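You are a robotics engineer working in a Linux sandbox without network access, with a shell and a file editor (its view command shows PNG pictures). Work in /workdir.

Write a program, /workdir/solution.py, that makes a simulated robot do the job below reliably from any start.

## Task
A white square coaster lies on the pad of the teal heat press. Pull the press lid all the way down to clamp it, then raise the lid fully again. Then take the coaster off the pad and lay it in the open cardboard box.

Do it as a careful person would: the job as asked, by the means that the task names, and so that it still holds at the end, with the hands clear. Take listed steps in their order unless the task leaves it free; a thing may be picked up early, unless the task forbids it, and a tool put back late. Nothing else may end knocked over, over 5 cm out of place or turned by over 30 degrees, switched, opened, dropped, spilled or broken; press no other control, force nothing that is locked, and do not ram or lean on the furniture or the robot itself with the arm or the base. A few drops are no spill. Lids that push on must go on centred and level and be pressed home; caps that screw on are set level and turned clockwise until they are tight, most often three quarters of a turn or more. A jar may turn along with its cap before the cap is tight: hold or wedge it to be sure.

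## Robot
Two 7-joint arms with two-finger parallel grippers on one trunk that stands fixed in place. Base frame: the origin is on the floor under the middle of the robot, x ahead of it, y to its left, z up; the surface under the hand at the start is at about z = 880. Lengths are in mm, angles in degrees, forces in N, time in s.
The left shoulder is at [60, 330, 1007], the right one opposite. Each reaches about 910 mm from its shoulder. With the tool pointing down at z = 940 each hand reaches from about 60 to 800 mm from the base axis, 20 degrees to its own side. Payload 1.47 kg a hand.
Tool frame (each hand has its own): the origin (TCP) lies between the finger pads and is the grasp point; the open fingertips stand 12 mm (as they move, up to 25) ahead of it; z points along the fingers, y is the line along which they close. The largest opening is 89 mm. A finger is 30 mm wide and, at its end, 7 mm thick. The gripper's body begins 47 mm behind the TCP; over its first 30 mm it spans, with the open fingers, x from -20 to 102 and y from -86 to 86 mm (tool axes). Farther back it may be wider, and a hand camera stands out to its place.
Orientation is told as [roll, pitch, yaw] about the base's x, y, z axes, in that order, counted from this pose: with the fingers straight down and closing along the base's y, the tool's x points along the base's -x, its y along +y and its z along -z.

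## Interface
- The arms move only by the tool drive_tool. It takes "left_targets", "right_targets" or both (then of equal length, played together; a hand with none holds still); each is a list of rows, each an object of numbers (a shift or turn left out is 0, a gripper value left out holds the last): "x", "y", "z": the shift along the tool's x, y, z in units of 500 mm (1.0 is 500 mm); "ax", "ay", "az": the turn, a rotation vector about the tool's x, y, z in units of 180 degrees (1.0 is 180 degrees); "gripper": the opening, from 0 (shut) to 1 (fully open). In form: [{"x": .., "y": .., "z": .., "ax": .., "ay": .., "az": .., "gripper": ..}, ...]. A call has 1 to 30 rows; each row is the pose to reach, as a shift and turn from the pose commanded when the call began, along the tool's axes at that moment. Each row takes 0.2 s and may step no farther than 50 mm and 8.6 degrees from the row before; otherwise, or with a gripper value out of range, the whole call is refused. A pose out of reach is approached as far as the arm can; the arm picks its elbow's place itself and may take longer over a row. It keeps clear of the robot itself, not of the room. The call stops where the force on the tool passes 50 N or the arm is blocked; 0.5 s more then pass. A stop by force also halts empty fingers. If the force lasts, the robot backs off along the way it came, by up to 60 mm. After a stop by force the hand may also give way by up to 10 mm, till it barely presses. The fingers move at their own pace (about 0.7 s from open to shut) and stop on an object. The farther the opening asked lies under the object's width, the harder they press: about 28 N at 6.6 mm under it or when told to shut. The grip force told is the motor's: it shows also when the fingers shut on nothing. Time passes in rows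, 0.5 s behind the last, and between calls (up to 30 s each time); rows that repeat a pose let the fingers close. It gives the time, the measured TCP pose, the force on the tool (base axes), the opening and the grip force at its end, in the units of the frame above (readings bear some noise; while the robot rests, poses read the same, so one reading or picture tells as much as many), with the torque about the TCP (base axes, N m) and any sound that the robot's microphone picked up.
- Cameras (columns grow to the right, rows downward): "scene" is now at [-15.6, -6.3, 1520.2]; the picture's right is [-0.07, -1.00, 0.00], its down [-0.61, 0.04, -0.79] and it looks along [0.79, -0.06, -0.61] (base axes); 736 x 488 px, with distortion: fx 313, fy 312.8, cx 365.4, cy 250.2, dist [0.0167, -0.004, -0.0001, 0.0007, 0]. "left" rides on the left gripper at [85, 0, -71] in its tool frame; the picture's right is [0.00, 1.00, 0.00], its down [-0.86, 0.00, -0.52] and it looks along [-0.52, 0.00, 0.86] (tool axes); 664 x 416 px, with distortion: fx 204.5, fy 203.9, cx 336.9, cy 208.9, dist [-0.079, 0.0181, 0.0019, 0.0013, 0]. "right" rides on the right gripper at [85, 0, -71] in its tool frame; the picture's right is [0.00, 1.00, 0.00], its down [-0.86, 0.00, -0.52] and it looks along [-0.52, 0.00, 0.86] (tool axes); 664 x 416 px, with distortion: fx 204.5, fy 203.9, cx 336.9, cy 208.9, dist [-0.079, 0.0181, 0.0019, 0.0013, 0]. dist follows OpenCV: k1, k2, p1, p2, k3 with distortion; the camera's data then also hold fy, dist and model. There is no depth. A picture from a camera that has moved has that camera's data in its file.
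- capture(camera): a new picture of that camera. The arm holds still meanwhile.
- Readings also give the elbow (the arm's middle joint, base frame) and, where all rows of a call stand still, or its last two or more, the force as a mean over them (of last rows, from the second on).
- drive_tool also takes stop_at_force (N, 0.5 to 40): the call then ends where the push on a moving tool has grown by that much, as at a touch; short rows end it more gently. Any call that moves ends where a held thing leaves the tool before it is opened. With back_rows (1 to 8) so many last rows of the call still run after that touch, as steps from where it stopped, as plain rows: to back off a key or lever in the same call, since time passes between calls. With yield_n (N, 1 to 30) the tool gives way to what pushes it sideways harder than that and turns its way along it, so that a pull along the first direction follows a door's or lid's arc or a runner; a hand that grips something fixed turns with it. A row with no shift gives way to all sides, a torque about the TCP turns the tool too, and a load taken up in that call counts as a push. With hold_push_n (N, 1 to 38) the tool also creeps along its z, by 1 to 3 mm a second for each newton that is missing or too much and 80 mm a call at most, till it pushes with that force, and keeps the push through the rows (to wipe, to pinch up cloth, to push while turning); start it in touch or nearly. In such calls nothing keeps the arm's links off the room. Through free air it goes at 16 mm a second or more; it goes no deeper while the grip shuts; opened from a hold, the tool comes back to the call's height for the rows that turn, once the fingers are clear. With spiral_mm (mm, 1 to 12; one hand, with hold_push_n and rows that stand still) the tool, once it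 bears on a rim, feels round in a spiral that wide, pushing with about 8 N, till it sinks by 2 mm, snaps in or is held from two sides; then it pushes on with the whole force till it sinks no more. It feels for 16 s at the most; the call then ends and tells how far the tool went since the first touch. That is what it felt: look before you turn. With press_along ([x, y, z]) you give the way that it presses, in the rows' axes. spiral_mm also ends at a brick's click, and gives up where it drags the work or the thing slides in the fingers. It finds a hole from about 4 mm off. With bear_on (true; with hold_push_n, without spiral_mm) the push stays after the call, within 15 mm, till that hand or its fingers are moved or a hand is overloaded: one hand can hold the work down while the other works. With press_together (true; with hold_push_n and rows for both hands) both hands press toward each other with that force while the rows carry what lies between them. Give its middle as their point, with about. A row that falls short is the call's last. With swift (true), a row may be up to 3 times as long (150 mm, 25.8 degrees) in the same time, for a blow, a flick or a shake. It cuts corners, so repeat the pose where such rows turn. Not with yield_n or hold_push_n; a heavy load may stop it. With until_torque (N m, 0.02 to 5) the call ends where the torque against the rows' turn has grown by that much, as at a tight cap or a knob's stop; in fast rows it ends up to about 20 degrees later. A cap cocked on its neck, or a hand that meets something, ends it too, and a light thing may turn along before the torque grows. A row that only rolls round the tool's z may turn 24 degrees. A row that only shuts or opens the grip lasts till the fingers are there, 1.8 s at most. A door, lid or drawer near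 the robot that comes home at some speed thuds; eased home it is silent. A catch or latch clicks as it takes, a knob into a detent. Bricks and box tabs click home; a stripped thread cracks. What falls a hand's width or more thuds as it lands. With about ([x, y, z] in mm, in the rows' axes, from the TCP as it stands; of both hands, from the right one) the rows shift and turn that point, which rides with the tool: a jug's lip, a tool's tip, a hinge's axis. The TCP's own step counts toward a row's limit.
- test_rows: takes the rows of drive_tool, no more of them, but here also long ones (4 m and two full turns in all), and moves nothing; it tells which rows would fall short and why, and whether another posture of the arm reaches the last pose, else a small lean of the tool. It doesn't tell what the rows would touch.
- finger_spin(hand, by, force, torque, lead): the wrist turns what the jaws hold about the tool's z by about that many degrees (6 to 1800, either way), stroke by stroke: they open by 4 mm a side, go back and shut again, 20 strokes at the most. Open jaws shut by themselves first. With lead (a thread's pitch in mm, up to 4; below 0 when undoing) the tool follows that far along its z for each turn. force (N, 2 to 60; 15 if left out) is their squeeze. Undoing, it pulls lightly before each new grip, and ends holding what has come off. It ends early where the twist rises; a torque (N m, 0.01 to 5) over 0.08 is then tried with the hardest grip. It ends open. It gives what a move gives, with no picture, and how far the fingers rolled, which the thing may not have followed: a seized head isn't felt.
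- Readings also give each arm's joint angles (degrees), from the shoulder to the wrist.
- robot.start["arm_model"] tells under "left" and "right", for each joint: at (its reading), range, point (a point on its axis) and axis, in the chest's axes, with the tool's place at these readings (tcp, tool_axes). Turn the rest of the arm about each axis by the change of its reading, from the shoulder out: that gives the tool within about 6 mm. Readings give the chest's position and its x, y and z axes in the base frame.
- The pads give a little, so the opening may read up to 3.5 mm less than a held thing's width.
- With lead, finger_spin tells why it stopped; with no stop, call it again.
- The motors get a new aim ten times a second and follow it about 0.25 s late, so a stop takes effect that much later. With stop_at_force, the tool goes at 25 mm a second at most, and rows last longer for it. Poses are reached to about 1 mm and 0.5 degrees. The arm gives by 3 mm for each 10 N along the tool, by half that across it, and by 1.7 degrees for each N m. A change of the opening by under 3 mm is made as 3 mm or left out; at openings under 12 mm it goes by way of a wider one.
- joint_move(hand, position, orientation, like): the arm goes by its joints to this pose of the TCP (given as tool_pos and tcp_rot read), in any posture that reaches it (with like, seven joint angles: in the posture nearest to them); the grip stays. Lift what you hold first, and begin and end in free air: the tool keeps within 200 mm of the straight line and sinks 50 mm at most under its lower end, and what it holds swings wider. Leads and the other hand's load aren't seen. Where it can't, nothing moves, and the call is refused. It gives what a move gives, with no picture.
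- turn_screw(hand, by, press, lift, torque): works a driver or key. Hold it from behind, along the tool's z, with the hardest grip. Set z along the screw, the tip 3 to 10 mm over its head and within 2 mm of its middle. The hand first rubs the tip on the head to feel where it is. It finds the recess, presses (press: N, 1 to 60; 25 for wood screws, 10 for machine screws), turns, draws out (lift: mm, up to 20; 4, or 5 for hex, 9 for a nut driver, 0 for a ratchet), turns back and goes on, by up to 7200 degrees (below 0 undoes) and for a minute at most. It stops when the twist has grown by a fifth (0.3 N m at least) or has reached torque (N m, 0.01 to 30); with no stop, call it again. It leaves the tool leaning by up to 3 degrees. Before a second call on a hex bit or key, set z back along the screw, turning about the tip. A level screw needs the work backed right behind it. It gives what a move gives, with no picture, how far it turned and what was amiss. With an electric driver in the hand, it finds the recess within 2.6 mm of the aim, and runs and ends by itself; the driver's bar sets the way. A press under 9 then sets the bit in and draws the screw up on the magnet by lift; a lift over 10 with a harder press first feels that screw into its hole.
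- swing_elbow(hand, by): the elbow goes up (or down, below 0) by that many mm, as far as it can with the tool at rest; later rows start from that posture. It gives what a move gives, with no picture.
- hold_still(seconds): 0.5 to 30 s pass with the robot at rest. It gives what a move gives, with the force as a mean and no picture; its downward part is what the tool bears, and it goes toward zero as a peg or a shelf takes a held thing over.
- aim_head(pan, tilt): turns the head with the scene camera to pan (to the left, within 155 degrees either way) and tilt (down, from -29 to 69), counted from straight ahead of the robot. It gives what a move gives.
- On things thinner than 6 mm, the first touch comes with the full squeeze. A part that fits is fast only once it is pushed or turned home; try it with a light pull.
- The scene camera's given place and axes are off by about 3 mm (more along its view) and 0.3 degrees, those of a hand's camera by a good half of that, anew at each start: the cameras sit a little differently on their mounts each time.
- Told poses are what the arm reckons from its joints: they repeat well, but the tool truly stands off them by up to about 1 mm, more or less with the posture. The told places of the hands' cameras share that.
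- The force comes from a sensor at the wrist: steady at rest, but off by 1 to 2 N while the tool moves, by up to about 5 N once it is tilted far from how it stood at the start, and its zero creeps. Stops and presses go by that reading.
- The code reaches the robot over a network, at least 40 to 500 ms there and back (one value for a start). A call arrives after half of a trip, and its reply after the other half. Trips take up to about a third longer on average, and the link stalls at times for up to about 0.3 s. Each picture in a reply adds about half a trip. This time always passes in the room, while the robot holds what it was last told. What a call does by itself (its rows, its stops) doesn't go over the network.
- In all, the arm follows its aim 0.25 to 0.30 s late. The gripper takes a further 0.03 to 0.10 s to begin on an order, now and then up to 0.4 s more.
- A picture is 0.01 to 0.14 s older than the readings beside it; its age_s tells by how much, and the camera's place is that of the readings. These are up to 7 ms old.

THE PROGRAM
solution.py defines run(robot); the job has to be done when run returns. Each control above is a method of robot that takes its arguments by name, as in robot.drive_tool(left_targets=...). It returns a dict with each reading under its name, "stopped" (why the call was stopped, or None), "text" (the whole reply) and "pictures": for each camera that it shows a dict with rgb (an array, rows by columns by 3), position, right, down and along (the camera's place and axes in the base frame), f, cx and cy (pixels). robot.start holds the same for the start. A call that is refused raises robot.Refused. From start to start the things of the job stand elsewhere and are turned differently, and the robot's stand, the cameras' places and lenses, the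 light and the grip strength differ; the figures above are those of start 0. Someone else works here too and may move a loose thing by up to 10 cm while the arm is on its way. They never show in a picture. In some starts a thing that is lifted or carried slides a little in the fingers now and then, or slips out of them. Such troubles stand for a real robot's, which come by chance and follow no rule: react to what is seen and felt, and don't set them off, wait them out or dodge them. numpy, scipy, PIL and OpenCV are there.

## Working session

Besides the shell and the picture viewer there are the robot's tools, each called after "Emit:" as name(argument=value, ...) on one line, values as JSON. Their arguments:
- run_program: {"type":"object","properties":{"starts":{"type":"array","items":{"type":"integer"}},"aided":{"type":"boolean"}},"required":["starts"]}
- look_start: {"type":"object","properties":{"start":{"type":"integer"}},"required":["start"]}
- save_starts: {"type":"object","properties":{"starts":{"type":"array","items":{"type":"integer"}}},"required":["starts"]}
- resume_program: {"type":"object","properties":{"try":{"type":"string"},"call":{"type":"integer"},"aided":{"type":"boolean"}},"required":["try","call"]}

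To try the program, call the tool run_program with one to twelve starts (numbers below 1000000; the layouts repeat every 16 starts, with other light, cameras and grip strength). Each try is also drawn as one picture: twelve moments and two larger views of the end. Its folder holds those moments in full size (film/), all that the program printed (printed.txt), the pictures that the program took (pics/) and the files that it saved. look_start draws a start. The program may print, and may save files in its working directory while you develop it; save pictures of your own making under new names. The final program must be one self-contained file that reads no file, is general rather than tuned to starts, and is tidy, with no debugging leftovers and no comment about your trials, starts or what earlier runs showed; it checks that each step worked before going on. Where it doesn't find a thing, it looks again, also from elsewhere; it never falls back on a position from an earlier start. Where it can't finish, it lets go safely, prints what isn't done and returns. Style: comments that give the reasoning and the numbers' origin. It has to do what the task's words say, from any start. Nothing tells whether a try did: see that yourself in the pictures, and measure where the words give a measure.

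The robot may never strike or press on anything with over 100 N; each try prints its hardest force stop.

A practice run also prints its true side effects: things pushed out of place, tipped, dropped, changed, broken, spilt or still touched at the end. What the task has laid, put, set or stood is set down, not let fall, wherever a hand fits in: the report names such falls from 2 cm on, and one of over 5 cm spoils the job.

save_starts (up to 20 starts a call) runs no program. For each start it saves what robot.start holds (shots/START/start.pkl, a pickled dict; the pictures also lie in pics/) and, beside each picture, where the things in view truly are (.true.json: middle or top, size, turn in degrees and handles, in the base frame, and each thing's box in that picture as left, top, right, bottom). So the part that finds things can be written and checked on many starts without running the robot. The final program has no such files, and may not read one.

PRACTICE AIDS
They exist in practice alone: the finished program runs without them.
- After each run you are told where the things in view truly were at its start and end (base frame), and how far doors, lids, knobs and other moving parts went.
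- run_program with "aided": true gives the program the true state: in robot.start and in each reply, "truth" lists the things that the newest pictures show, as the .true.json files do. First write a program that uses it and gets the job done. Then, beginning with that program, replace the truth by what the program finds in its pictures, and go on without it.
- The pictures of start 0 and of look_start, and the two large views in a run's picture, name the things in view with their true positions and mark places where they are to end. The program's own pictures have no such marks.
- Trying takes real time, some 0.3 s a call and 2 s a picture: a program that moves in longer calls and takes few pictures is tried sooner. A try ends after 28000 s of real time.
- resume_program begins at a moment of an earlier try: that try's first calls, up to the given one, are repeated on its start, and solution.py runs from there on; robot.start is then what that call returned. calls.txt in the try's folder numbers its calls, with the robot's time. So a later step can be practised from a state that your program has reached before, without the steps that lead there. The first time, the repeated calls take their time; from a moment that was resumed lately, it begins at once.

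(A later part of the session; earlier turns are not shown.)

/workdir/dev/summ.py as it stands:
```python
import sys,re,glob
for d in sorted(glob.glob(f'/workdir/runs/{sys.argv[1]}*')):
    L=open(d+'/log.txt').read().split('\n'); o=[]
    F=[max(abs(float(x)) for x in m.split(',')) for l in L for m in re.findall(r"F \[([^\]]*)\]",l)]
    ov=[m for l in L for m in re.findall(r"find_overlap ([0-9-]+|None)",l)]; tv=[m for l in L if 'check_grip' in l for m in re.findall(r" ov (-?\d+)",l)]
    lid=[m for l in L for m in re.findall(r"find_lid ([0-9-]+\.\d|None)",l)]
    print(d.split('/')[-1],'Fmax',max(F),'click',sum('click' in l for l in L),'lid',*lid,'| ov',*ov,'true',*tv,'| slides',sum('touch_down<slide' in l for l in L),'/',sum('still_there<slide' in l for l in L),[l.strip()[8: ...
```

Emit:
run_program(starts=[47,50,54,56,58,61], aided=true)

```text
start 47: the program ran to its end; ended at 108 s after 97 calls; force stops 0; side effects: none; picture: runs/014_start47/film.png
truly, at the start (base frame, mm): heat press lid middle [615.0, 220.0, 1148.0], turned to 65.0 degrees (shut 0.0, open 65.0); coaster with transfer middle [540.0, 220.0, 957.0], turned 0.0 degrees; mailer top [405.0, -72.0, 884.0], turned -168.0 degrees; badge press lever middle [424.0, 605.0, 1183.0], turned to -0.0 degrees (shut 0.0, open 70.0); heat press  switch middle [338.0, 330.0, 913.0], turned to -0.0 degrees (shut 0.0, open 38.0); sticker pouch middle [300.0, -320.0, 882.0], turned -91.0 degrees; heat press middle [550.0, 220.0, 945.0], turned -90.0 degrees; sticker pouch middle [300.0, -450.0, 882.0], turned -86.0 degrees; impulse sealer bar middle [608.0, -390.0, 997.0], turned to -0.0 degrees (shut 0.0, open 18.0); impulse sealer timer knob middle [461.0, -500.0, 909.0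], turned to 0.0 degrees (shut 0.0, open 270.0); badge press upper die middle [430.0, 650.0, 1008.0], slid to -0.0 (shut 0.0, open 46.0); impulse sealer middle [570.0, -400.0, 922.0], turned -90.0 degrees; heat press plug middle [821.0, 220.0, 1150.0], turned -90.0 degrees; open mailer box middle [405.0, -72.0, 905.0], turned -168.0 degrees
truly, at the end (base frame, mm): heat press lid middle [615.0, 220.0, 1148.0], turned to 64.9 degrees (shut 0.0, open 65.0); coaster with transfer middle [439.0, -63.0, 886.0], turned 12.0 degrees; mailer top [407.0, -71.0, 884.0], turned -168.0 degrees; open mailer box middle [407.0, -71.0, 905.0], turned -168.0 degrees; badge press lever middle [424.0, 605.0, 1183.0], turned to -0.0 degrees (shut 0.0, open 70.0); sticker pouch middle [300.0, -320.0, 882.0], turned -91.0 degrees; heat press middle [550.0, 220.0, 945.0], turned -90.0 degrees; impulse sealer bar middle [608.0, -390.0, 997.0], turned to -0.0 degrees (shut 0.0, open 18.0); impulse sealer middle [570.0, -400.0, 922.0], turned -90.0 degrees; badge press upper die middle [430.0, 650.0, 1008.0], slid to -0.0 (shut 0.0, open 46.0); sticker pouch middle [300.0, -450.0, 882.0], turned -86.0 degrees; heat press  switch middle [338.0, 330.0, 913.0], turned to -0.0 degrees (shut 0.0, open 38.0); impulse sealer timer knob middle [461.0, -500.0, 909.0], turned to 0.0 degrees (shut 0.0, open 270.0)
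truly, parts that move: heat press lid turns from 0 (shut) to 65 (open) degrees: 65 at the start, 0.1 to 65 on the way, 64.9 at the end; badge press lever turns from 0 (shut) to 70 (open) degrees: -0 at the start, -0 to -0 on the way, -0 at the end; heat press  switch turns from 0 (shut) to 38 (open) degrees: -0 at the start, -0 to -0 on the way, -0 at the end; impulse sealer bar turns from 0 (shut) to 18 (open) degrees: -0 at the start, -0 to -0 on the way, -0 at the end; impulse sealer timer knob turns from 0 (shut) to 270 (open) degrees: 0 at the start, 0 to 0 on the way, 0 at the end; badge press upper die slides from 0 (shut) to 46 (open) mm: -0 at the start, -0 to -0 on the way, -0 at the end
Trying again: the left hand fell short of its goal (out of reach).
Trying again: the lid's handle was not found.
Done: the lid was clamped and raised again, and the coaster lies in the box.

start 50: the program ran to its end; ended at 144 s after 120 calls; force stops 0; side effects: none; picture: runs/014_start50/film.png
truly, at the start (base frame, mm): heat press lid middle [615.0, 220.0, 1148.0], turned to 65.0 degrees (shut 0.0, open 65.0); coaster with transfer middle [540.0, 220.0, 957.0], turned 0.0 degrees; mailer top [544.0, -100.0, 884.0], turned 13.0 degrees; badge press lever middle [424.0, 605.0, 1183.0], turned to -0.0 degrees (shut 0.0, open 70.0); heat press  switch middle [338.0, 330.0, 913.0], turned to -0.0 degrees (shut 0.0, open 38.0); sticker pouch middle [300.0, -320.0, 882.0], turned -91.0 degrees; heat press middle [550.0, 220.0, 945.0], turned -90.0 degrees; sticker pouch middle [300.0, -450.0, 882.0], turned -86.0 degrees; impulse sealer bar middle [608.0, -390.0, 997.0], turned to -0.0 degrees (shut 0.0, open 18.0); impulse sealer timer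 knob middle [461.0, -500.0, 909.0], turned to 0.0 degrees (shut 0.0, open 270.0); badge press upper die middle [430.0, 650.0, 1008.0], slid to -0.0 (shut 0.0, open 46.0); impulse sealer middle [570.0, -400.0, 922.0], turned -90.0 degrees; heat press plug middle [821.0, 220.0, 1150.0], turned -90.0 degrees
truly, at the end (base frame, mm): heat press lid middle [615.0, 220.0, 1148.0], turned to 65.0 degrees (shut 0.0, open 65.0); coaster with transfer middle [459.0, 175.0, 957.0], turned 10.0 degrees; badge press lever middle [424.0, 605.0, 1183.0], turned to -0.0 degrees (shut 0.0, open 70.0); heat press  switch middle [338.0, 330.0, 913.0], turned to -0.0 degrees (shut 0.0, open 38.0); badge press upper die middle [430.0, 650.0, 1008.0], slid to -0.0 (shut 0.0, open 46.0); heat press middle [550.0, 220.0, 945.0], turned -90.0 degrees
truly, parts that move: heat press lid turns from 0 (shut) to 65 (open) degrees: 65 at the start, 0.1 to 65 on the way, 65 at the end; badge press lever turns from 0 (shut) to 70 (open) degrees: -0 at the start, -0 to -0 on the way, -0 at the end; heat press  switch turns from 0 (shut) to 38 (open) degrees: -0 at the start, -0 to -0 on the way, -0 at the end; impulse sealer bar turns from 0 (shut) to 18 (open) degrees: -0 at the start, -0 to -0 on the way, -0 at the end; impulse sealer timer knob turns from 0 (shut) to 270 (open) degrees: 0 at the start, 0 to 0 on the way, 0 at the end; badge press upper die slides from 0 (shut) to 46 (open) mm: -0 at the start, -0 to -0 on the way, -0 at the end
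Trying again: the left hand fell short of its goal (out of reach).
Trying again: the lid's handle was not found.
Trying again: the coaster has been moved.
Trying again: the box was not found.
Trying again: the box was not found.
Trying again: the box was not found.
Not done: laying the coaster in the box; the box was not found.

start 54: the program ran to its end; ended at 121 s after 104 calls; force stops 0; side effects: none; picture: runs/014_start54/film.png
truly, at the start (base frame, mm): heat press lid middle [665.0, 220.0, 1148.0], turned to 65.0 degrees (shut 0.0, open 65.0); coaster with transfer middle [590.0, 220.0, 957.0], turned 0.0 degrees; mailer top [373.0, -153.0, 884.0], turned 6.0 degrees; badge press lever middle [474.0, 605.0, 1183.0], turned to -0.0 degrees (shut 0.0, open 70.0); heat press  switch middle [388.0, 330.0, 913.0], turned to -0.0 degrees (shut 0.0, open 38.0); sticker pouch middle [350.0, -320.0, 882.0], turned -91.0 degrees; sticker pouch middle [350.0, -450.0, 882.0], turned -86.0 degrees; open mailer box middle [373.0, -153.0, 905.0], turned 6.0 degrees; impulse sealer timer knob middle [511.0, -500.0, 909.0], turned to 0.0 degrees (shut 0.0, open 270.0); impulse sealer bar middle [658.0, -390.0, 997.0], turned to -0.0 degrees (shut 0.0, open 18.0); badge press upper die middle [480.0, 650.0, 1008.0], slid to -0.0 (shut 0.0, open 46.0); heat press middle [600.0, 220.0, 945.0], turned -90.0 degrees; impulse sealer middle [620.0, -400.0, 922.0], turned -90.0 degrees
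truly, at the end (base frame, mm): heat press lid middle [665.0, 220.0, 1147.0], turned to 64.8 degrees (shut 0.0, open 65.0); coaster with transfer middle [409.0, -149.0, 886.0], turned 6.0 degrees; mailer top [376.0, -153.0, 884.0], turned 6.0 degrees; open mailer box middle [376.0, -153.0, 905.0], turned 6.0 degrees; sticker pouch middle [350.0, -320.0, 882.0], turned -91.0 degrees; badge press lever middle [474.0, 605.0, 1183.0], turned to -0.0 degrees (shut 0.0, open 70.0); sticker pouch middle [350.0, -450.0, 882.0], turned -86.0 degrees; impulse sealer bar middle [658.0, -390.0, 997.0], turned to -0.0 degrees (shut 0.0, open 18.0); impulse sealer middle [620.0, -400.0, 922.0], turned -90.0 degrees; impulse sealer timer knob middle [511.0, -500.0, 909.0], turned to 0.0 degrees (shut 0.0, open 270.0); badge press upper die middle [480.0, 650.0, 1008.0], slid to -0.0 (shut 0.0, open 46.0); heat press  switch middle [388.0, 330.0, 913.0], turned to -0.0 degrees (shut 0.0, open 38.0)
truly, parts that move: heat press lid turns from 0 (shut) to 65 (open) degrees: 65 at the start, 0.1 to 65 on the way, 64.8 at the end; badge press lever turns from 0 (shut) to 70 (open) degrees: -0 at the start, -0 to -0 on the way, -0 at the end; heat press  switch turns from 0 (shut) to 38 (open) degrees: -0 at the start, -0 to -0 on the way, -0 at the end; impulse sealer timer knob turns from 0 (shut) to 270 (open) degrees: 0 at the start, 0 to 0 on the way, 0 at the end; impulse sealer bar turns from 0 (shut) to 18 (open) degrees: -0 at the start, -0 to -0 on the way, -0 at the end; badge press upper die slides from 0 (shut) to 46 (open) mm: -0 at the start, -0 to -0 on the way, -0 at the end
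Trying again: the left hand fell short of its goal (out of reach).
Trying again: the lid's handle was not found.
Done: the lid was clamped and raised again, and the coaster lies in the box.

start 56: the program ran to its end; ended at 133 s after 98 calls; force stops 0; side effects: none; picture: runs/014_start56/film.png
truly, at the start (base frame, mm): heat press lid middle [615.0, 120.0, 1148.0], turned to 65.0 degrees (shut 0.0, open 65.0); coaster with transfer middle [540.0, 120.0, 957.0], turned 0.0 degrees; mailer top [500.0, -186.0, 884.0], turned 68.0 degrees; badge press lever middle [424.0, 505.0, 1183.0], turned to -0.0 degrees (shut 0.0, open 70.0); badge press upper die middle [430.0, 550.0, 1008.0], slid to -0.0 (shut 0.0, open 46.0); heat press  switch middle [338.0, 230.0, 913.0], turned to -0.0 degrees (shut 0.0, open 38.0); sticker pouch middle [300.0, -420.0, 882.0], turned -91.0 degrees; impulse sealer bar middle [608.0, -490.0, 997.0], turned to -0.0 degrees (shut 0.0, open 18.0); open mailer box middle [500.0, -186.0, 905.0], turned 68.0 degrees; sticker pouch middle [300.0, -550.0, 882.0], turned -86.0 degrees; impulse sealer middle [570.0, -500.0, 922.0], turned -90.0 degrees; impulse sealer timer knob middle [461.0, -600.0, 909.0], turned to 0.0 degrees (shut 0.0, open 270.0); heat press middle [550.0, 120.0, 945.0], turned -90.0 degrees
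truly, at the end (base frame, mm): heat press lid middle [615.0, 120.0, 1148.0], turned to 64.8 degrees (shut 0.0, open 65.0); coaster with transfer middle [525.0, -194.0, 886.0], turned -22.0 degrees; mailer top [503.0, -187.0, 884.0], turned 68.0 degrees; open mailer box middle [503.0, -187.0, 905.0], turned 68.0 degrees; badge press lever middle [424.0, 505.0, 1183.0], turned to -0.0 degrees (shut 0.0, open 70.0); heat press middle [550.0, 120.0, 945.0], turned -90.0 degrees; impulse sealer bar middle [608.0, -490.0, 997.0], turned to -0.0 degrees (shut 0.0, open 18.0); sticker pouch middle [300.0, -420.0, 882.0], turned -91.0 degrees; impulse sealer middle [570.0, -500.0, 922.0], turned -90.0 degrees; badge press upper die middle [430.0, 550.0, 1008.0], slid to -0.0 (shut 0.0, open 46.0); heat press  switch middle [338.0, 230.0, 913.0], turned to -0.0 degrees (shut 0.0, open 38.0); impulse sealer timer knob middle [461.0, -600.0, 909.0], turned to 0.0 degrees (shut 0.0, open 270.0); heat press cord middle [808.0, 120.0, 1001.0]; impulse sealer cord middle [787.0, -500.0, 973.0]; sticker pouch middle [300.0, -550.0, 882.0], turned -86.0 degrees
truly, parts that move: heat press lid turns from 0 (shut) to 65 (open) degrees: 65 at the start, 0.1 to 65 on the way, 64.8 at the end; badge press lever turns from 0 (shut) to 70 (open) degrees: -0 at the start, -0 to -0 on the way, -0 at the end; badge press upper die slides from 0 (shut) to 46 (open) mm: -0 at the start, -0 to -0 on the way, -0 at the end; heat press  switch turns from 0 (shut) to 38 (open) degrees: -0 at the start, -0 to -0 on the way, -0 at the end; impulse sealer bar turns from 0 (shut) to 18 (open) degrees: -0 at the start, -0 to -0 on the way, -0 at the end; impulse sealer timer knob turns from 0 (shut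) to 270 (open) degrees: 0 at the start, 0 to 0 on the way, 0 at the end
Trying again: the left hand fell short of its goal (out of reach).
Trying again: the lid's handle was not found.
Done: the lid was clamped and raised again, and the coaster lies in the box.

start 58: the program ran to its end; ended at 126 s after 97 calls; force stops 0; side effects: none; picture: runs/014_start58/film.png
truly, at the start (base frame, mm): heat press lid middle [665.0, 220.0, 1148.0], turned to 65.0 degrees (shut 0.0, open 65.0); coaster with transfer middle [590.0, 220.0, 957.0], turned 0.0 degrees; mailer top [443.0, -71.0, 884.0], turned 119.0 degrees; badge press lever middle [474.0, 605.0, 1183.0], turned to -0.0 degrees (shut 0.0, open 70.0); heat press  switch middle [388.0, 330.0, 913.0], turned to -0.0 degrees (shut 0.0, open 38.0); sticker pouch middle [350.0, -320.0, 882.0], turned -91.0 degrees; sticker pouch middle [350.0, -450.0, 882.0], turned -86.0 degrees; impulse sealer timer knob middle [511.0, -500.0, 909.0], turned to 0.0 degrees (shut 0.0, open 270.0); impulse sealer bar middle [658.0, -390.0, 997.0], turned to -0.0 degrees (shut 0.0, open 18.0); badge press upper die middle [480.0, 650.0, 1008.0], slid to -0.0 (shut 0.0, open 46.0); heat press middle [600.0, 220.0, 945.0], turned -90.0 degrees; open mailer box middle [443.0, -71.0, 905.0], turned 119.0 degrees; impulse sealer middle [620.0, -400.0, 922.0], turned -90.0 degrees
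truly, at the end (base frame, mm): heat press lid middle [665.0, 220.0, 1148.0], turned to 64.8 degrees (shut 0.0, open 65.0); coaster with transfer middle [465.0, -59.0, 886.0], turned 28.0 degrees; mailer top [445.0, -70.0, 884.0], turned 119.0 degrees; open mailer box middle [445.0, -70.0, 905.0], turned 119.0 degrees; badge press lever middle [474.0, 605.0, 1183.0], turned to -0.0 degrees (shut 0.0, open 70.0); sticker pouch middle [350.0, -320.0, 882.0], turned -91.0 degrees; heat press middle [600.0, 220.0, 945.0], turned -90.0 degrees; impulse sealer middle [620.0, -400.0, 922.0], turned -90.0 degrees; sticker pouch middle [350.0, -450.0, 882.0], turned -86.0 degrees; badge press upper die middle [480.0, 650.0, 1008.0], slid to -0.0 (shut 0.0, open 46.0); heat press  switch middle [388.0, 330.0, 913.0], turned to -0.0 degrees (shut 0.0, open 38.0)
truly, parts that move: heat press lid turns from 0 (shut) to 65 (open) degrees: 65 at the start, 0.1 to 65 on the way, 64.8 at the end; badge press lever turns from 0 (shut) to 70 (open) degrees: -0 at the start, -0 to -0 on the way, -0 at the end; heat press  switch turns from 0 (shut) to 38 (open) degrees: -0 at the start, -0 to -0 on the way, -0 at the end; impulse sealer timer knob turns from 0 (shut) to 270 (open) degrees: 0 at the start, 0 to 0 on the way, 0 at the end; impulse sealer bar turns from 0 (shut) to 18 (open) degrees: -0 at the start, -0 to -0 on the way, -0 at the end; badge press upper die slides from 0 (shut) to 46 (open) mm: -0 at the start, -0 to -0 on the way, -0 at the end
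Trying again: the left hand fell short of its goal (out of reach).
Trying again: the lid's handle was not found.
Done: the lid was clamped and raised again, and the coaster lies in the box.

start 61: the program ran to its end; ended at 122 s after 103 calls; force stops 0; side effects: none; picture: runs/014_start61/film.png
truly, at the start (base frame, mm): heat press lid middle [615.0, 120.0, 1148.0], turned to 65.0 degrees (shut 0.0, open 65.0); coaster with transfer middle [540.0, 120.0, 957.0], turned 0.0 degrees; mailer top [489.0, -213.0, 884.0], turned -34.0 degrees; badge press lever middle [424.0, 505.0, 1183.0], turned to -0.0 degrees (shut 0.0, open 70.0); badge press upper die middle [430.0, 550.0, 1008.0], slid to -0.0 (shut 0.0, open 46.0); heat press  switch middle [338.0, 230.0, 913.0], turned to -0.0 degrees (shut 0.0, open 38.0); sticker pouch middle [300.0, -420.0, 882.0], turned -91.0 degrees; open mailer box middle [489.0, -213.0, 905.0], turned -34.0 degrees; impulse sealer bar middle [608.0, -490.0, 997.0], turned to -0.0 degrees (shut 0.0, open 18.0); sticker pouch middle [300.0, -550.0, 882.0], turned -86.0 degrees; impulse sealer middle [570.0, -500.0, 922.0], turned -90.0 degrees; impulse sealer timer knob middle [461.0, -600.0, 909.0], turned to 0.0 degrees (shut 0.0, open 270.0); heat press middle [550.0, 120.0, 945.0], turned -90.0 degrees
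truly, at the end (base frame, mm): heat press lid middle [615.0, 120.0, 1148.0], turned to 64.9 degrees (shut 0.0, open 65.0); coaster with transfer middle [519.0, -233.0, 886.0], turned -34.0 degrees; mailer top [491.0, -215.0, 884.0], turned -34.0 degrees; open mailer box middle [491.0, -215.0, 905.0], turned -34.0 degrees; badge press lever middle [424.0, 505.0, 1183.0], turned to -0.0 degrees (shut 0.0, open 70.0); impulse sealer bar middle [608.0, -490.0, 997.0], turned to -0.0 degrees (shut 0.0, open 18.0); sticker pouch middle [300.0, -420.0, 882.0], turned -91.0 degrees; impulse sealer middle [570.0, -500.0, 922.0], turned -90.0 degrees; heat press middle [550.0, 120.0, 945.0], turned -90.0 degrees; badge press upper die middle [430.0, 550.0, 1008.0], slid to -0.0 (shut 0.0, open 46.0); impulse sealer timer knob middle [461.0, -600.0, 909.0], turned to 0.0 degrees (shut 0.0, open 270.0); sticker pouch middle [300.0, -550.0, 882.0], turned -86.0 degrees; impulse sealer cord middle [787.0, -500.0, 973.0]; heat press  switch middle [338.0, 230.0, 913.0], turned to -0.0 degrees (shut 0.0, open 38.0)
truly, parts that move: heat press lid turns from 0 (shut) to 65 (open) degrees: 65 at the start, 0.1 to 65 on the way, 64.9 at the end; badge press lever turns from 0 (shut) to 70 (open) degrees: -0 at the start, -0 to -0 on the way, -0 at the end; badge press upper die slides from 0 (shut) to 46 (open) mm: -0 at the start, -0 to -0 on the way, -0 at the end; heat press  switch turns from 0 (shut) to 38 (open) degrees: -0 at the start, -0 to -0 on the way, -0 at the end; impulse sealer bar turns from 0 (shut) to 18 (open) degrees: -0 at the start, -0 to -0 on the way, -0 at the end; impulse sealer timer knob turns from 0 (shut) to 270 (open) degrees: 0 at the start, 0 to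 0 on the way, 0 at the end
Trying again: the left hand fell short of its goal (out of reach).
Trying again: the lid's handle was not found.
Done: the lid was clamped and raised again, and the coaster lies in the box.
```

```bash
cd /workdir; python3 dev/summ.py 014; grep -E "take|swing|nudge" runs/014_start47/log.txt | sed 's/, /,/g; s/  */ /g' | cut -c1-110
```

```text
014_start47 Fmax 25.5 click 1 lid 65.6 64.4 None None None None 12.4 11.8 64.6 65.8 | ov None 60 58 true 52 50 | slides 1 / 1 ['the left hand fell short of its goal (out of reach)', "the lid's handle was not found"] 
014_start50 Fmax 19.7 click 1 lid 63.6 65.2 None None None None 11.2 12.0 65.0 | ov true | slides 1 / 1 ['the left hand fell short of its goal (out of reach)', "the lid's handle was not found", 'the coaster has been moved', 'the box was not found', 'the box was not found', 'the box was not found', 'the box was not found'] 
014_start54 Fmax 25.2 click 1 lid 63.2 64.2 None None None None 10.6 11.2 64.2 63.2 | ov None 47 47 true 52 52 | slides 2 / 2 ['the left hand fell short of its goal (out of reach)', "the lid's handle was not found"] 
014_start56 Fmax 24.3 click 1 lid 64.0 64.8 None None None None 11.2 11.6 64.8 63.8 | ov 47 46 50 true 53 52 | slides 1 / 1 ['the left hand fell short of its goal (out of reach)', "the lid's handle was not found"] 
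014_start58 Fmax 22.5 click 1 lid 64.4 64.2 None None None None 11.0 11.0 64.2 64.4 | ov 51 51 48 true 52 52 | slides 1 / 1 ['the left hand fell short of its goal (out of reach)', "the lid's handle was not found"] 
014_start61 Fmax 23.4 click 1 lid 65.0 64.8 None None None None 12.0 11.4 64.8 64.6 | ov None 56 57 true 52 52 | slides 1 / 2 ['the left hand fell short of its goal (out of reach)', "the lid's handle was not found"] 
 6 take<work_lid t=5.2 l [558.9,217.2,1318.1] [-65,0,90] F [-0.8,-0.8,2.5] gap 45.6 
 7 take<work_lid t=7.8 l [601.3,218.3,1298.1] [-65,0,89] F [-0.4,-1.1,1.9] gap 45.6 
 8 grip<take t=9.0 l [601.3,218.5,1297.7] [-65,0,89] F [-1.1,-3.7,1.8] gap 21.6 
 9 swing_to<clamp t=10.4 l [527.1,218.4,1263.2] [-61,0,90] F [1.3,-2.5,6.7] gap 21.6 
 10 swing_to<clamp t=11.7 l [464.2,218.6,1203.4] [-55,0,90] F [0.4,-1.5,4.6] gap 21.6 
 11 swing_to<clamp t=13.1 l [420.9,218.6,1132.9] [-50,0,89] F [-0.5,1.6,3.6] gap 21.6 
 12 swing_to<clamp t=14.5 l [397.7,218.5,1049.6] [-46,0,90] F [2.1,2.5,1.3] gap 21.6 
 13 nudge<clamp t=15.3 l [397.3,218.5,1045.9] [-46,0,90] F [0.7,2.7,1.4] gap 21.6 
 14 nudge<clamp t=16.1 l [396.7,218.6,1042.5] [-46,0,90] F [-0.6,2.8,1.3] gap 21.6 
 15 nudge<clamp t=16.9 l [396.1,218.6,1039.5] [-46,0,90] F [0.7,2.4,1.2] gap 21.6 ['heard: click']
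 16 nudge<clamp t=17.6 l [396.3,218.5,1039.0] [-46,0,90] F [0.5,2.4,2.9] gap 21.6 
 17 nudge<clamp t=18.4 l [396.2,218.5,1038.7] [-46,0,90] F [-0.7,2.6,6.9] gap 21.6 
 18 nudge<clamp t=19.2 l [396.2,218.5,1038.3] [-46,0,90] F [1.3,2.1,11.9] gap 21.6 
 19 nudge<clamp t=19.9 l [396.1,218.5,1038.0] [-46,0,90] F [1.8,1.8,17.4] gap 21.6 
 20 swing_to<open_fully t=21.3 l [407.9,218.4,1103.2] [-48,0,90] F [-22.7,3.8,-0.9] gap 21.6 
 33 take<work_lid t=31.3 l [375.4,219.3,1131.3] [-48,0,90] F [-0.7,-0.8,1.2] gap 46.0 
 34 take<work_lid t=33.9 l [411.0,219.2,1102.6] [-49,0,90] F [-0.8,-0.5,1.4] gap 46.0 
 35 grip<take t=35.1 l [409.9,219.3,1100.8] [-49,0,90] F [-3.7,0.0,1.7] gap 21.6 
 36 swing_to<open_fully t=36.5 l [432.7,219.3,1158.3] [-51,0,90] F [-14.7,2.9,-7.8] gap 21.6 
 37 swing_to<open_fully t=37.8 l [474.4,218.7,1217.7] [-56,0,89] F [-13.6,2.8,-5.7] gap 21.6 
 38 swing_to<open_fully t=39.2 l [525.1,218.8,1259.7] [-60,0,89] F [-11.3,2.5,-6.4] gap 21.6 
 39 swing_to<open_fully t=40.6 l [583.1,218.7,1292.1] [-64,0,90] F [-10.6,0.5,-7.0] gap 21.6 
 40 nudge<open_fully t=41.4 l [586.6,218.5,1293.6] [-64,0,90] F [-10.5,0.5,-7.1] gap 21.6 
 41 nudge<open_fully t=42.1 l [589.6,218.4,1294.9] [-64,0,90] F [-10.3,1.1,-7.0] gap 21.6 
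 42 nudge<open_fully t=42.9 l [592.1,218.6,1295.8] [-64,0,90] F [-10.4,0.9,-7.1] gap 21.6 
 43 nudge<open_fully t=43.7 l [595.4,218.7,1297.2] [-64,0,90] F [-11.0,1.0,-6.6] gap 21.6 
 44 nudge<open_fully t=44.5 l [598.5,218.6,1298.4] [-64,0,90] F [-10.3,0.0,-7.0] gap 21.6 
 45 nudge<open_fully t=45.3 l [599.3,218.6,1298.8] [-64,0,90] F [-16.9,1.8,-9.9] gap 21.6 
 46 nudge<open_fully t=46.0 l [599.3,218.6,1298.8] [-64,0,90] F [-25.5,4.8,-14.7] gap 21.6 
 47 nudge<open_fully t=46.8 l [599.2,218.6,1298.7] [-64,0,90] F [3.5,-3.9,-2.6] gap 21.6 
```

```bash
cd /workdir; wc -l src/*.py; cat dev/build.sh; cat src/a_head.py src/c_move.py
```

```text
   71 src/a_head.py
  353 src/b_see.py
  133 src/c_move.py
  522 src/d_job.py
 1079 total
#!/bin/bash
cd /workdir; cat src/a_head.py src/b_see.py src/c_move.py src/d_job.py > solution.py
[ "$1" != final ] && cat dev/trace.py $@ >> solution.py
python3 -m py_compile solution.py && wc -l solution.py
"""Clamp a coaster in the heat press, raise the lid, and lay the coaster in the box.

The left hand works the lid. The right hand moves the coaster. That is 95 mm
square, wider than the jaws open, so it has to be taken by its faces: a fingertip
slides it over the pad's edge, the jaws pinch the overhang, stand the coaster on
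its far edge and take a deep grip. In the box it is stood on its edge again and
lowered flat on one finger.

Lengths are in mm, angles in degrees, forces in N, all in the base frame.
"""
from collections import namedtuple
from itertools import product

import cv2
import numpy as np
from scipy.optimize import least_squares, minimize
from scipy.spatial.transform import Rotation

# Sizes of the things, as measured on them. Where they stand is found in pictures.
TABLE = 880.0                        # the surface under the hands, from the task
BASE_TOP = TABLE + 63                # the teal base of the press
PAD_TOP = TABLE + 75                 # the red pad on it
PAD_SIZE = (200.0, 200.0, 12.0)
BASE_SIZE = (400.0, 300.0)
BASE_FROM_PAD = 10.0                 # the base's middle lies that far behind the pad's
HINGE_FROM_PAD = (165.0, 50.0)       # behind and above the middle of the pad's top
BAR_RADIUS = 310.0                   # from the hinge to the handle's bar
BAR_LEAD = 6.0                       # the bar stands that much above the lid's angle
BAR_THICKNESS = 22.0
LID_OPEN = 65.0
SIDE, THICKNESS = 95.0, 4.0          # the coaster
COASTER_SIZE = (SIDE, SIDE, THICKNESS)
BOX_INSIDE = (162.0, 142.0)
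BOX_WALL = 4.0
BOX_FLOOR = TABLE + 4
BOX_RIM = TABLE + 50

X, Y, Z = np.eye(3)
Pose = namedtuple("Pose", "at axes")  # a point, and a 3 x 3 matrix with axes as columns


class Trouble(Exception):
    """A step did not come out as planned."""


def cos(degrees):
    return np.cos(np.radians(degrees))


def sin(degrees):
    return np.sin(np.radians(degrees))


def unit(vector):
    return vector / np.linalg.norm(vector, axis=-1, keepdims=True)


def level(yaw):
    """Axes of a thing that lies flat, turned by yaw."""
    return Rotation.from_euler("z", yaw, degrees=True).as_matrix()


def heading(vector):
    return np.degrees(np.arctan2(vector[1], vector[0]))


def nearest_side(yaw, to=0.0):
    """Of the four headings of a rectangle's sides, the one nearest to `to`."""
    return to + (yaw - to + 45) % 90 - 45


# ---------------------------------------------------------------- moving

Waypoint = namedtuple("Waypoint", "at axes gap", defaults=(None,))
FULL_GAP = 89.0
TIP_THICKNESS = 7.0


def finger_reach(gap):
    """How far the tips stand ahead of the TCP: 25 mm shut and 12 mm open, on 62 mm links."""
    return 25 + np.sqrt(62 ** 2 - (gap / 2 - 6) ** 2) - 62


def slant(yaw, pitch):
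    """Tool axes for fingers that point along a heading and `pitch` degrees down.

    One finger is above the other and the camera is on the left, where it stays
    off the work and sees the fingers from the side.
    """
    return level(yaw) @ np.array([[0, sin(pitch), cos(pitch)],
                                  [1, 0, 0],
                                  [0, cos(pitch), -sin(pitch)]])


def tip_at(point, axes, gap):
    """The waypoint that puts the lower finger's inner tip edge on a point."""
    return Waypoint(point - finger_reach(gap) * axes[:, 2] + gap / 2 * axes[:, 1], axes, gap)


def heel_at(point, axes, gap=0.0):
    """The same for that finger's outer tip edge, the lowest part of a slanted hand."""
    return tip_at(point + TIP_THICKNESS * axes[:, 1], axes, gap)


def prop(foot, yaw, tilt, pitch, overlap, gap):
    """The waypoint that props up the coaster's near edge on the lower finger.

    The coaster stands on its far edge at `foot`, `tilt` degrees from level, and
    its near edge lies `overlap` up from the finger's tip.
    """
    axes = slant(yaw, pitch)
    edge = foot + SIDE * level(yaw) @ [-cos(tilt), 0, sin(tilt)]
    return tip_at(edge + overlap * axes[:, 2], axes, gap)


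def gripping(waypoint):
    """The same place, with the grip left as it is."""
    return waypoint._replace(gap=None)


class Hand:
    """One arm, driven to poses in the base frame."""

    def __init__(self, robot, name):
        self.robot, self.name = robot, name
        self.reply = robot.start
        self.clicked = False

    def reading(self, key):
        return np.asarray(self.reply[f"{self.name}_{key}"], float)

    @property
    def pose(self):
        turn = Rotation.from_euler("xyz", self.reading("tcp_rot"), degrees=True).as_matrix()
        return Pose(self.reading("tool_pos"), turn * [-1, 1, -1])

    @property
    def gap(self):
        return float(self.reading("finger_gap"))

    def look(self):
        return View(self.robot.capture(camera=self.name)["pictures"][self.name])

    def play(self, rows, **options):
        self.reply = self.robot.drive_tool(**{f"{self.name}_targets": rows}, **options)
        self.clicked |= "click" in self.reply["text"]

    def drive(self, *waypoints, step=40.0, **options):
        """Go straight through the waypoints. Gives why the arm stopped early, or None."""
        poses = []
        at, axes = self.pose
        for waypoint in waypoints:
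            turn = Rotation.from_matrix(axes.T @ waypoint.axes).as_rotvec()
            # A row may step 50 mm and 8.6 degrees; stay somewhat under both.
            count = int(np.ceil(max(np.linalg.norm(waypoint.at - at) / step,
                                    np.degrees(np.linalg.norm(turn)) / 7.5, 1)))
            poses += [Waypoint(at + (waypoint.at - at) * share,
                               axes @ Rotation.from_rotvec(turn * share).as_matrix(), waypoint.gap)
                      for share in np.arange(1, count + 1) / count]
            at, axes = waypoint.at, waypoint.axes
        for first in range(0, len(poses), 30):
            self.play([self.row(pose) for pose in poses[first:first + 30]], **options)
            if self.reply["stopped"]:
                return self.reply["stopped"]
        return None

    def row(self, waypoint):
        at, axes = self.pose
        shift = (waypoint.at - at) @ axes / 500
        turn = Rotation.from_matrix(axes.T @ waypoint.axes).as_rotvec() / np.pi
        row = dict(zip(("x", "y", "z", "ax", "ay", "az"), map(float, (*shift, *turn))))
        if waypoint.gap is not None:
            row["gripper"] = float(waypoint.gap) / FULL_GAP
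        return row

    def move(self, *waypoints, **options):
        """Drive, and insist on getting there."""
        stopped = self.drive(*waypoints, **options)
        # Rows are told from the commanded pose, which is up to 0.5 degrees off the
        # measured one: some 5 mm at the end of a long way.
        if stopped or np.linalg.norm(self.pose.at - waypoints[-1].at) > 12:
            raise Trouble(f"the {self.name} hand fell short of its goal ({stopped or 'out of reach'})")

    def shifted(self, shift, gap=None):
        return Waypoint(self.pose.at + shift, self.pose.axes, gap)

    def touch_down(self, farthest):
        """Sink till something is felt; 3 N is just over the sensor's error in motion."""
        stopped = self.drive(self.shifted(-farthest * Z), step=2.5, stop_at_force=3)
        if not stopped or "force" not in stopped:
            raise Trouble(f"the {self.name} hand felt no surface where one was expected")

    def grip(self, gap):
        self.play([{"gripper": gap / FULL_GAP}])

    def tip(self, gap):
        """Where the lower finger's inner tip edge is, at that opening."""
        at, axes = self.pose
        return at + finger_reach(gap) * axes[:, 2] - gap / 2 * axes[:, 1]

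    def heel_height(self, gap=0.0):
        return self.tip(gap)[2] - TIP_THICKNESS * self.pose.axes[2, 1]
```

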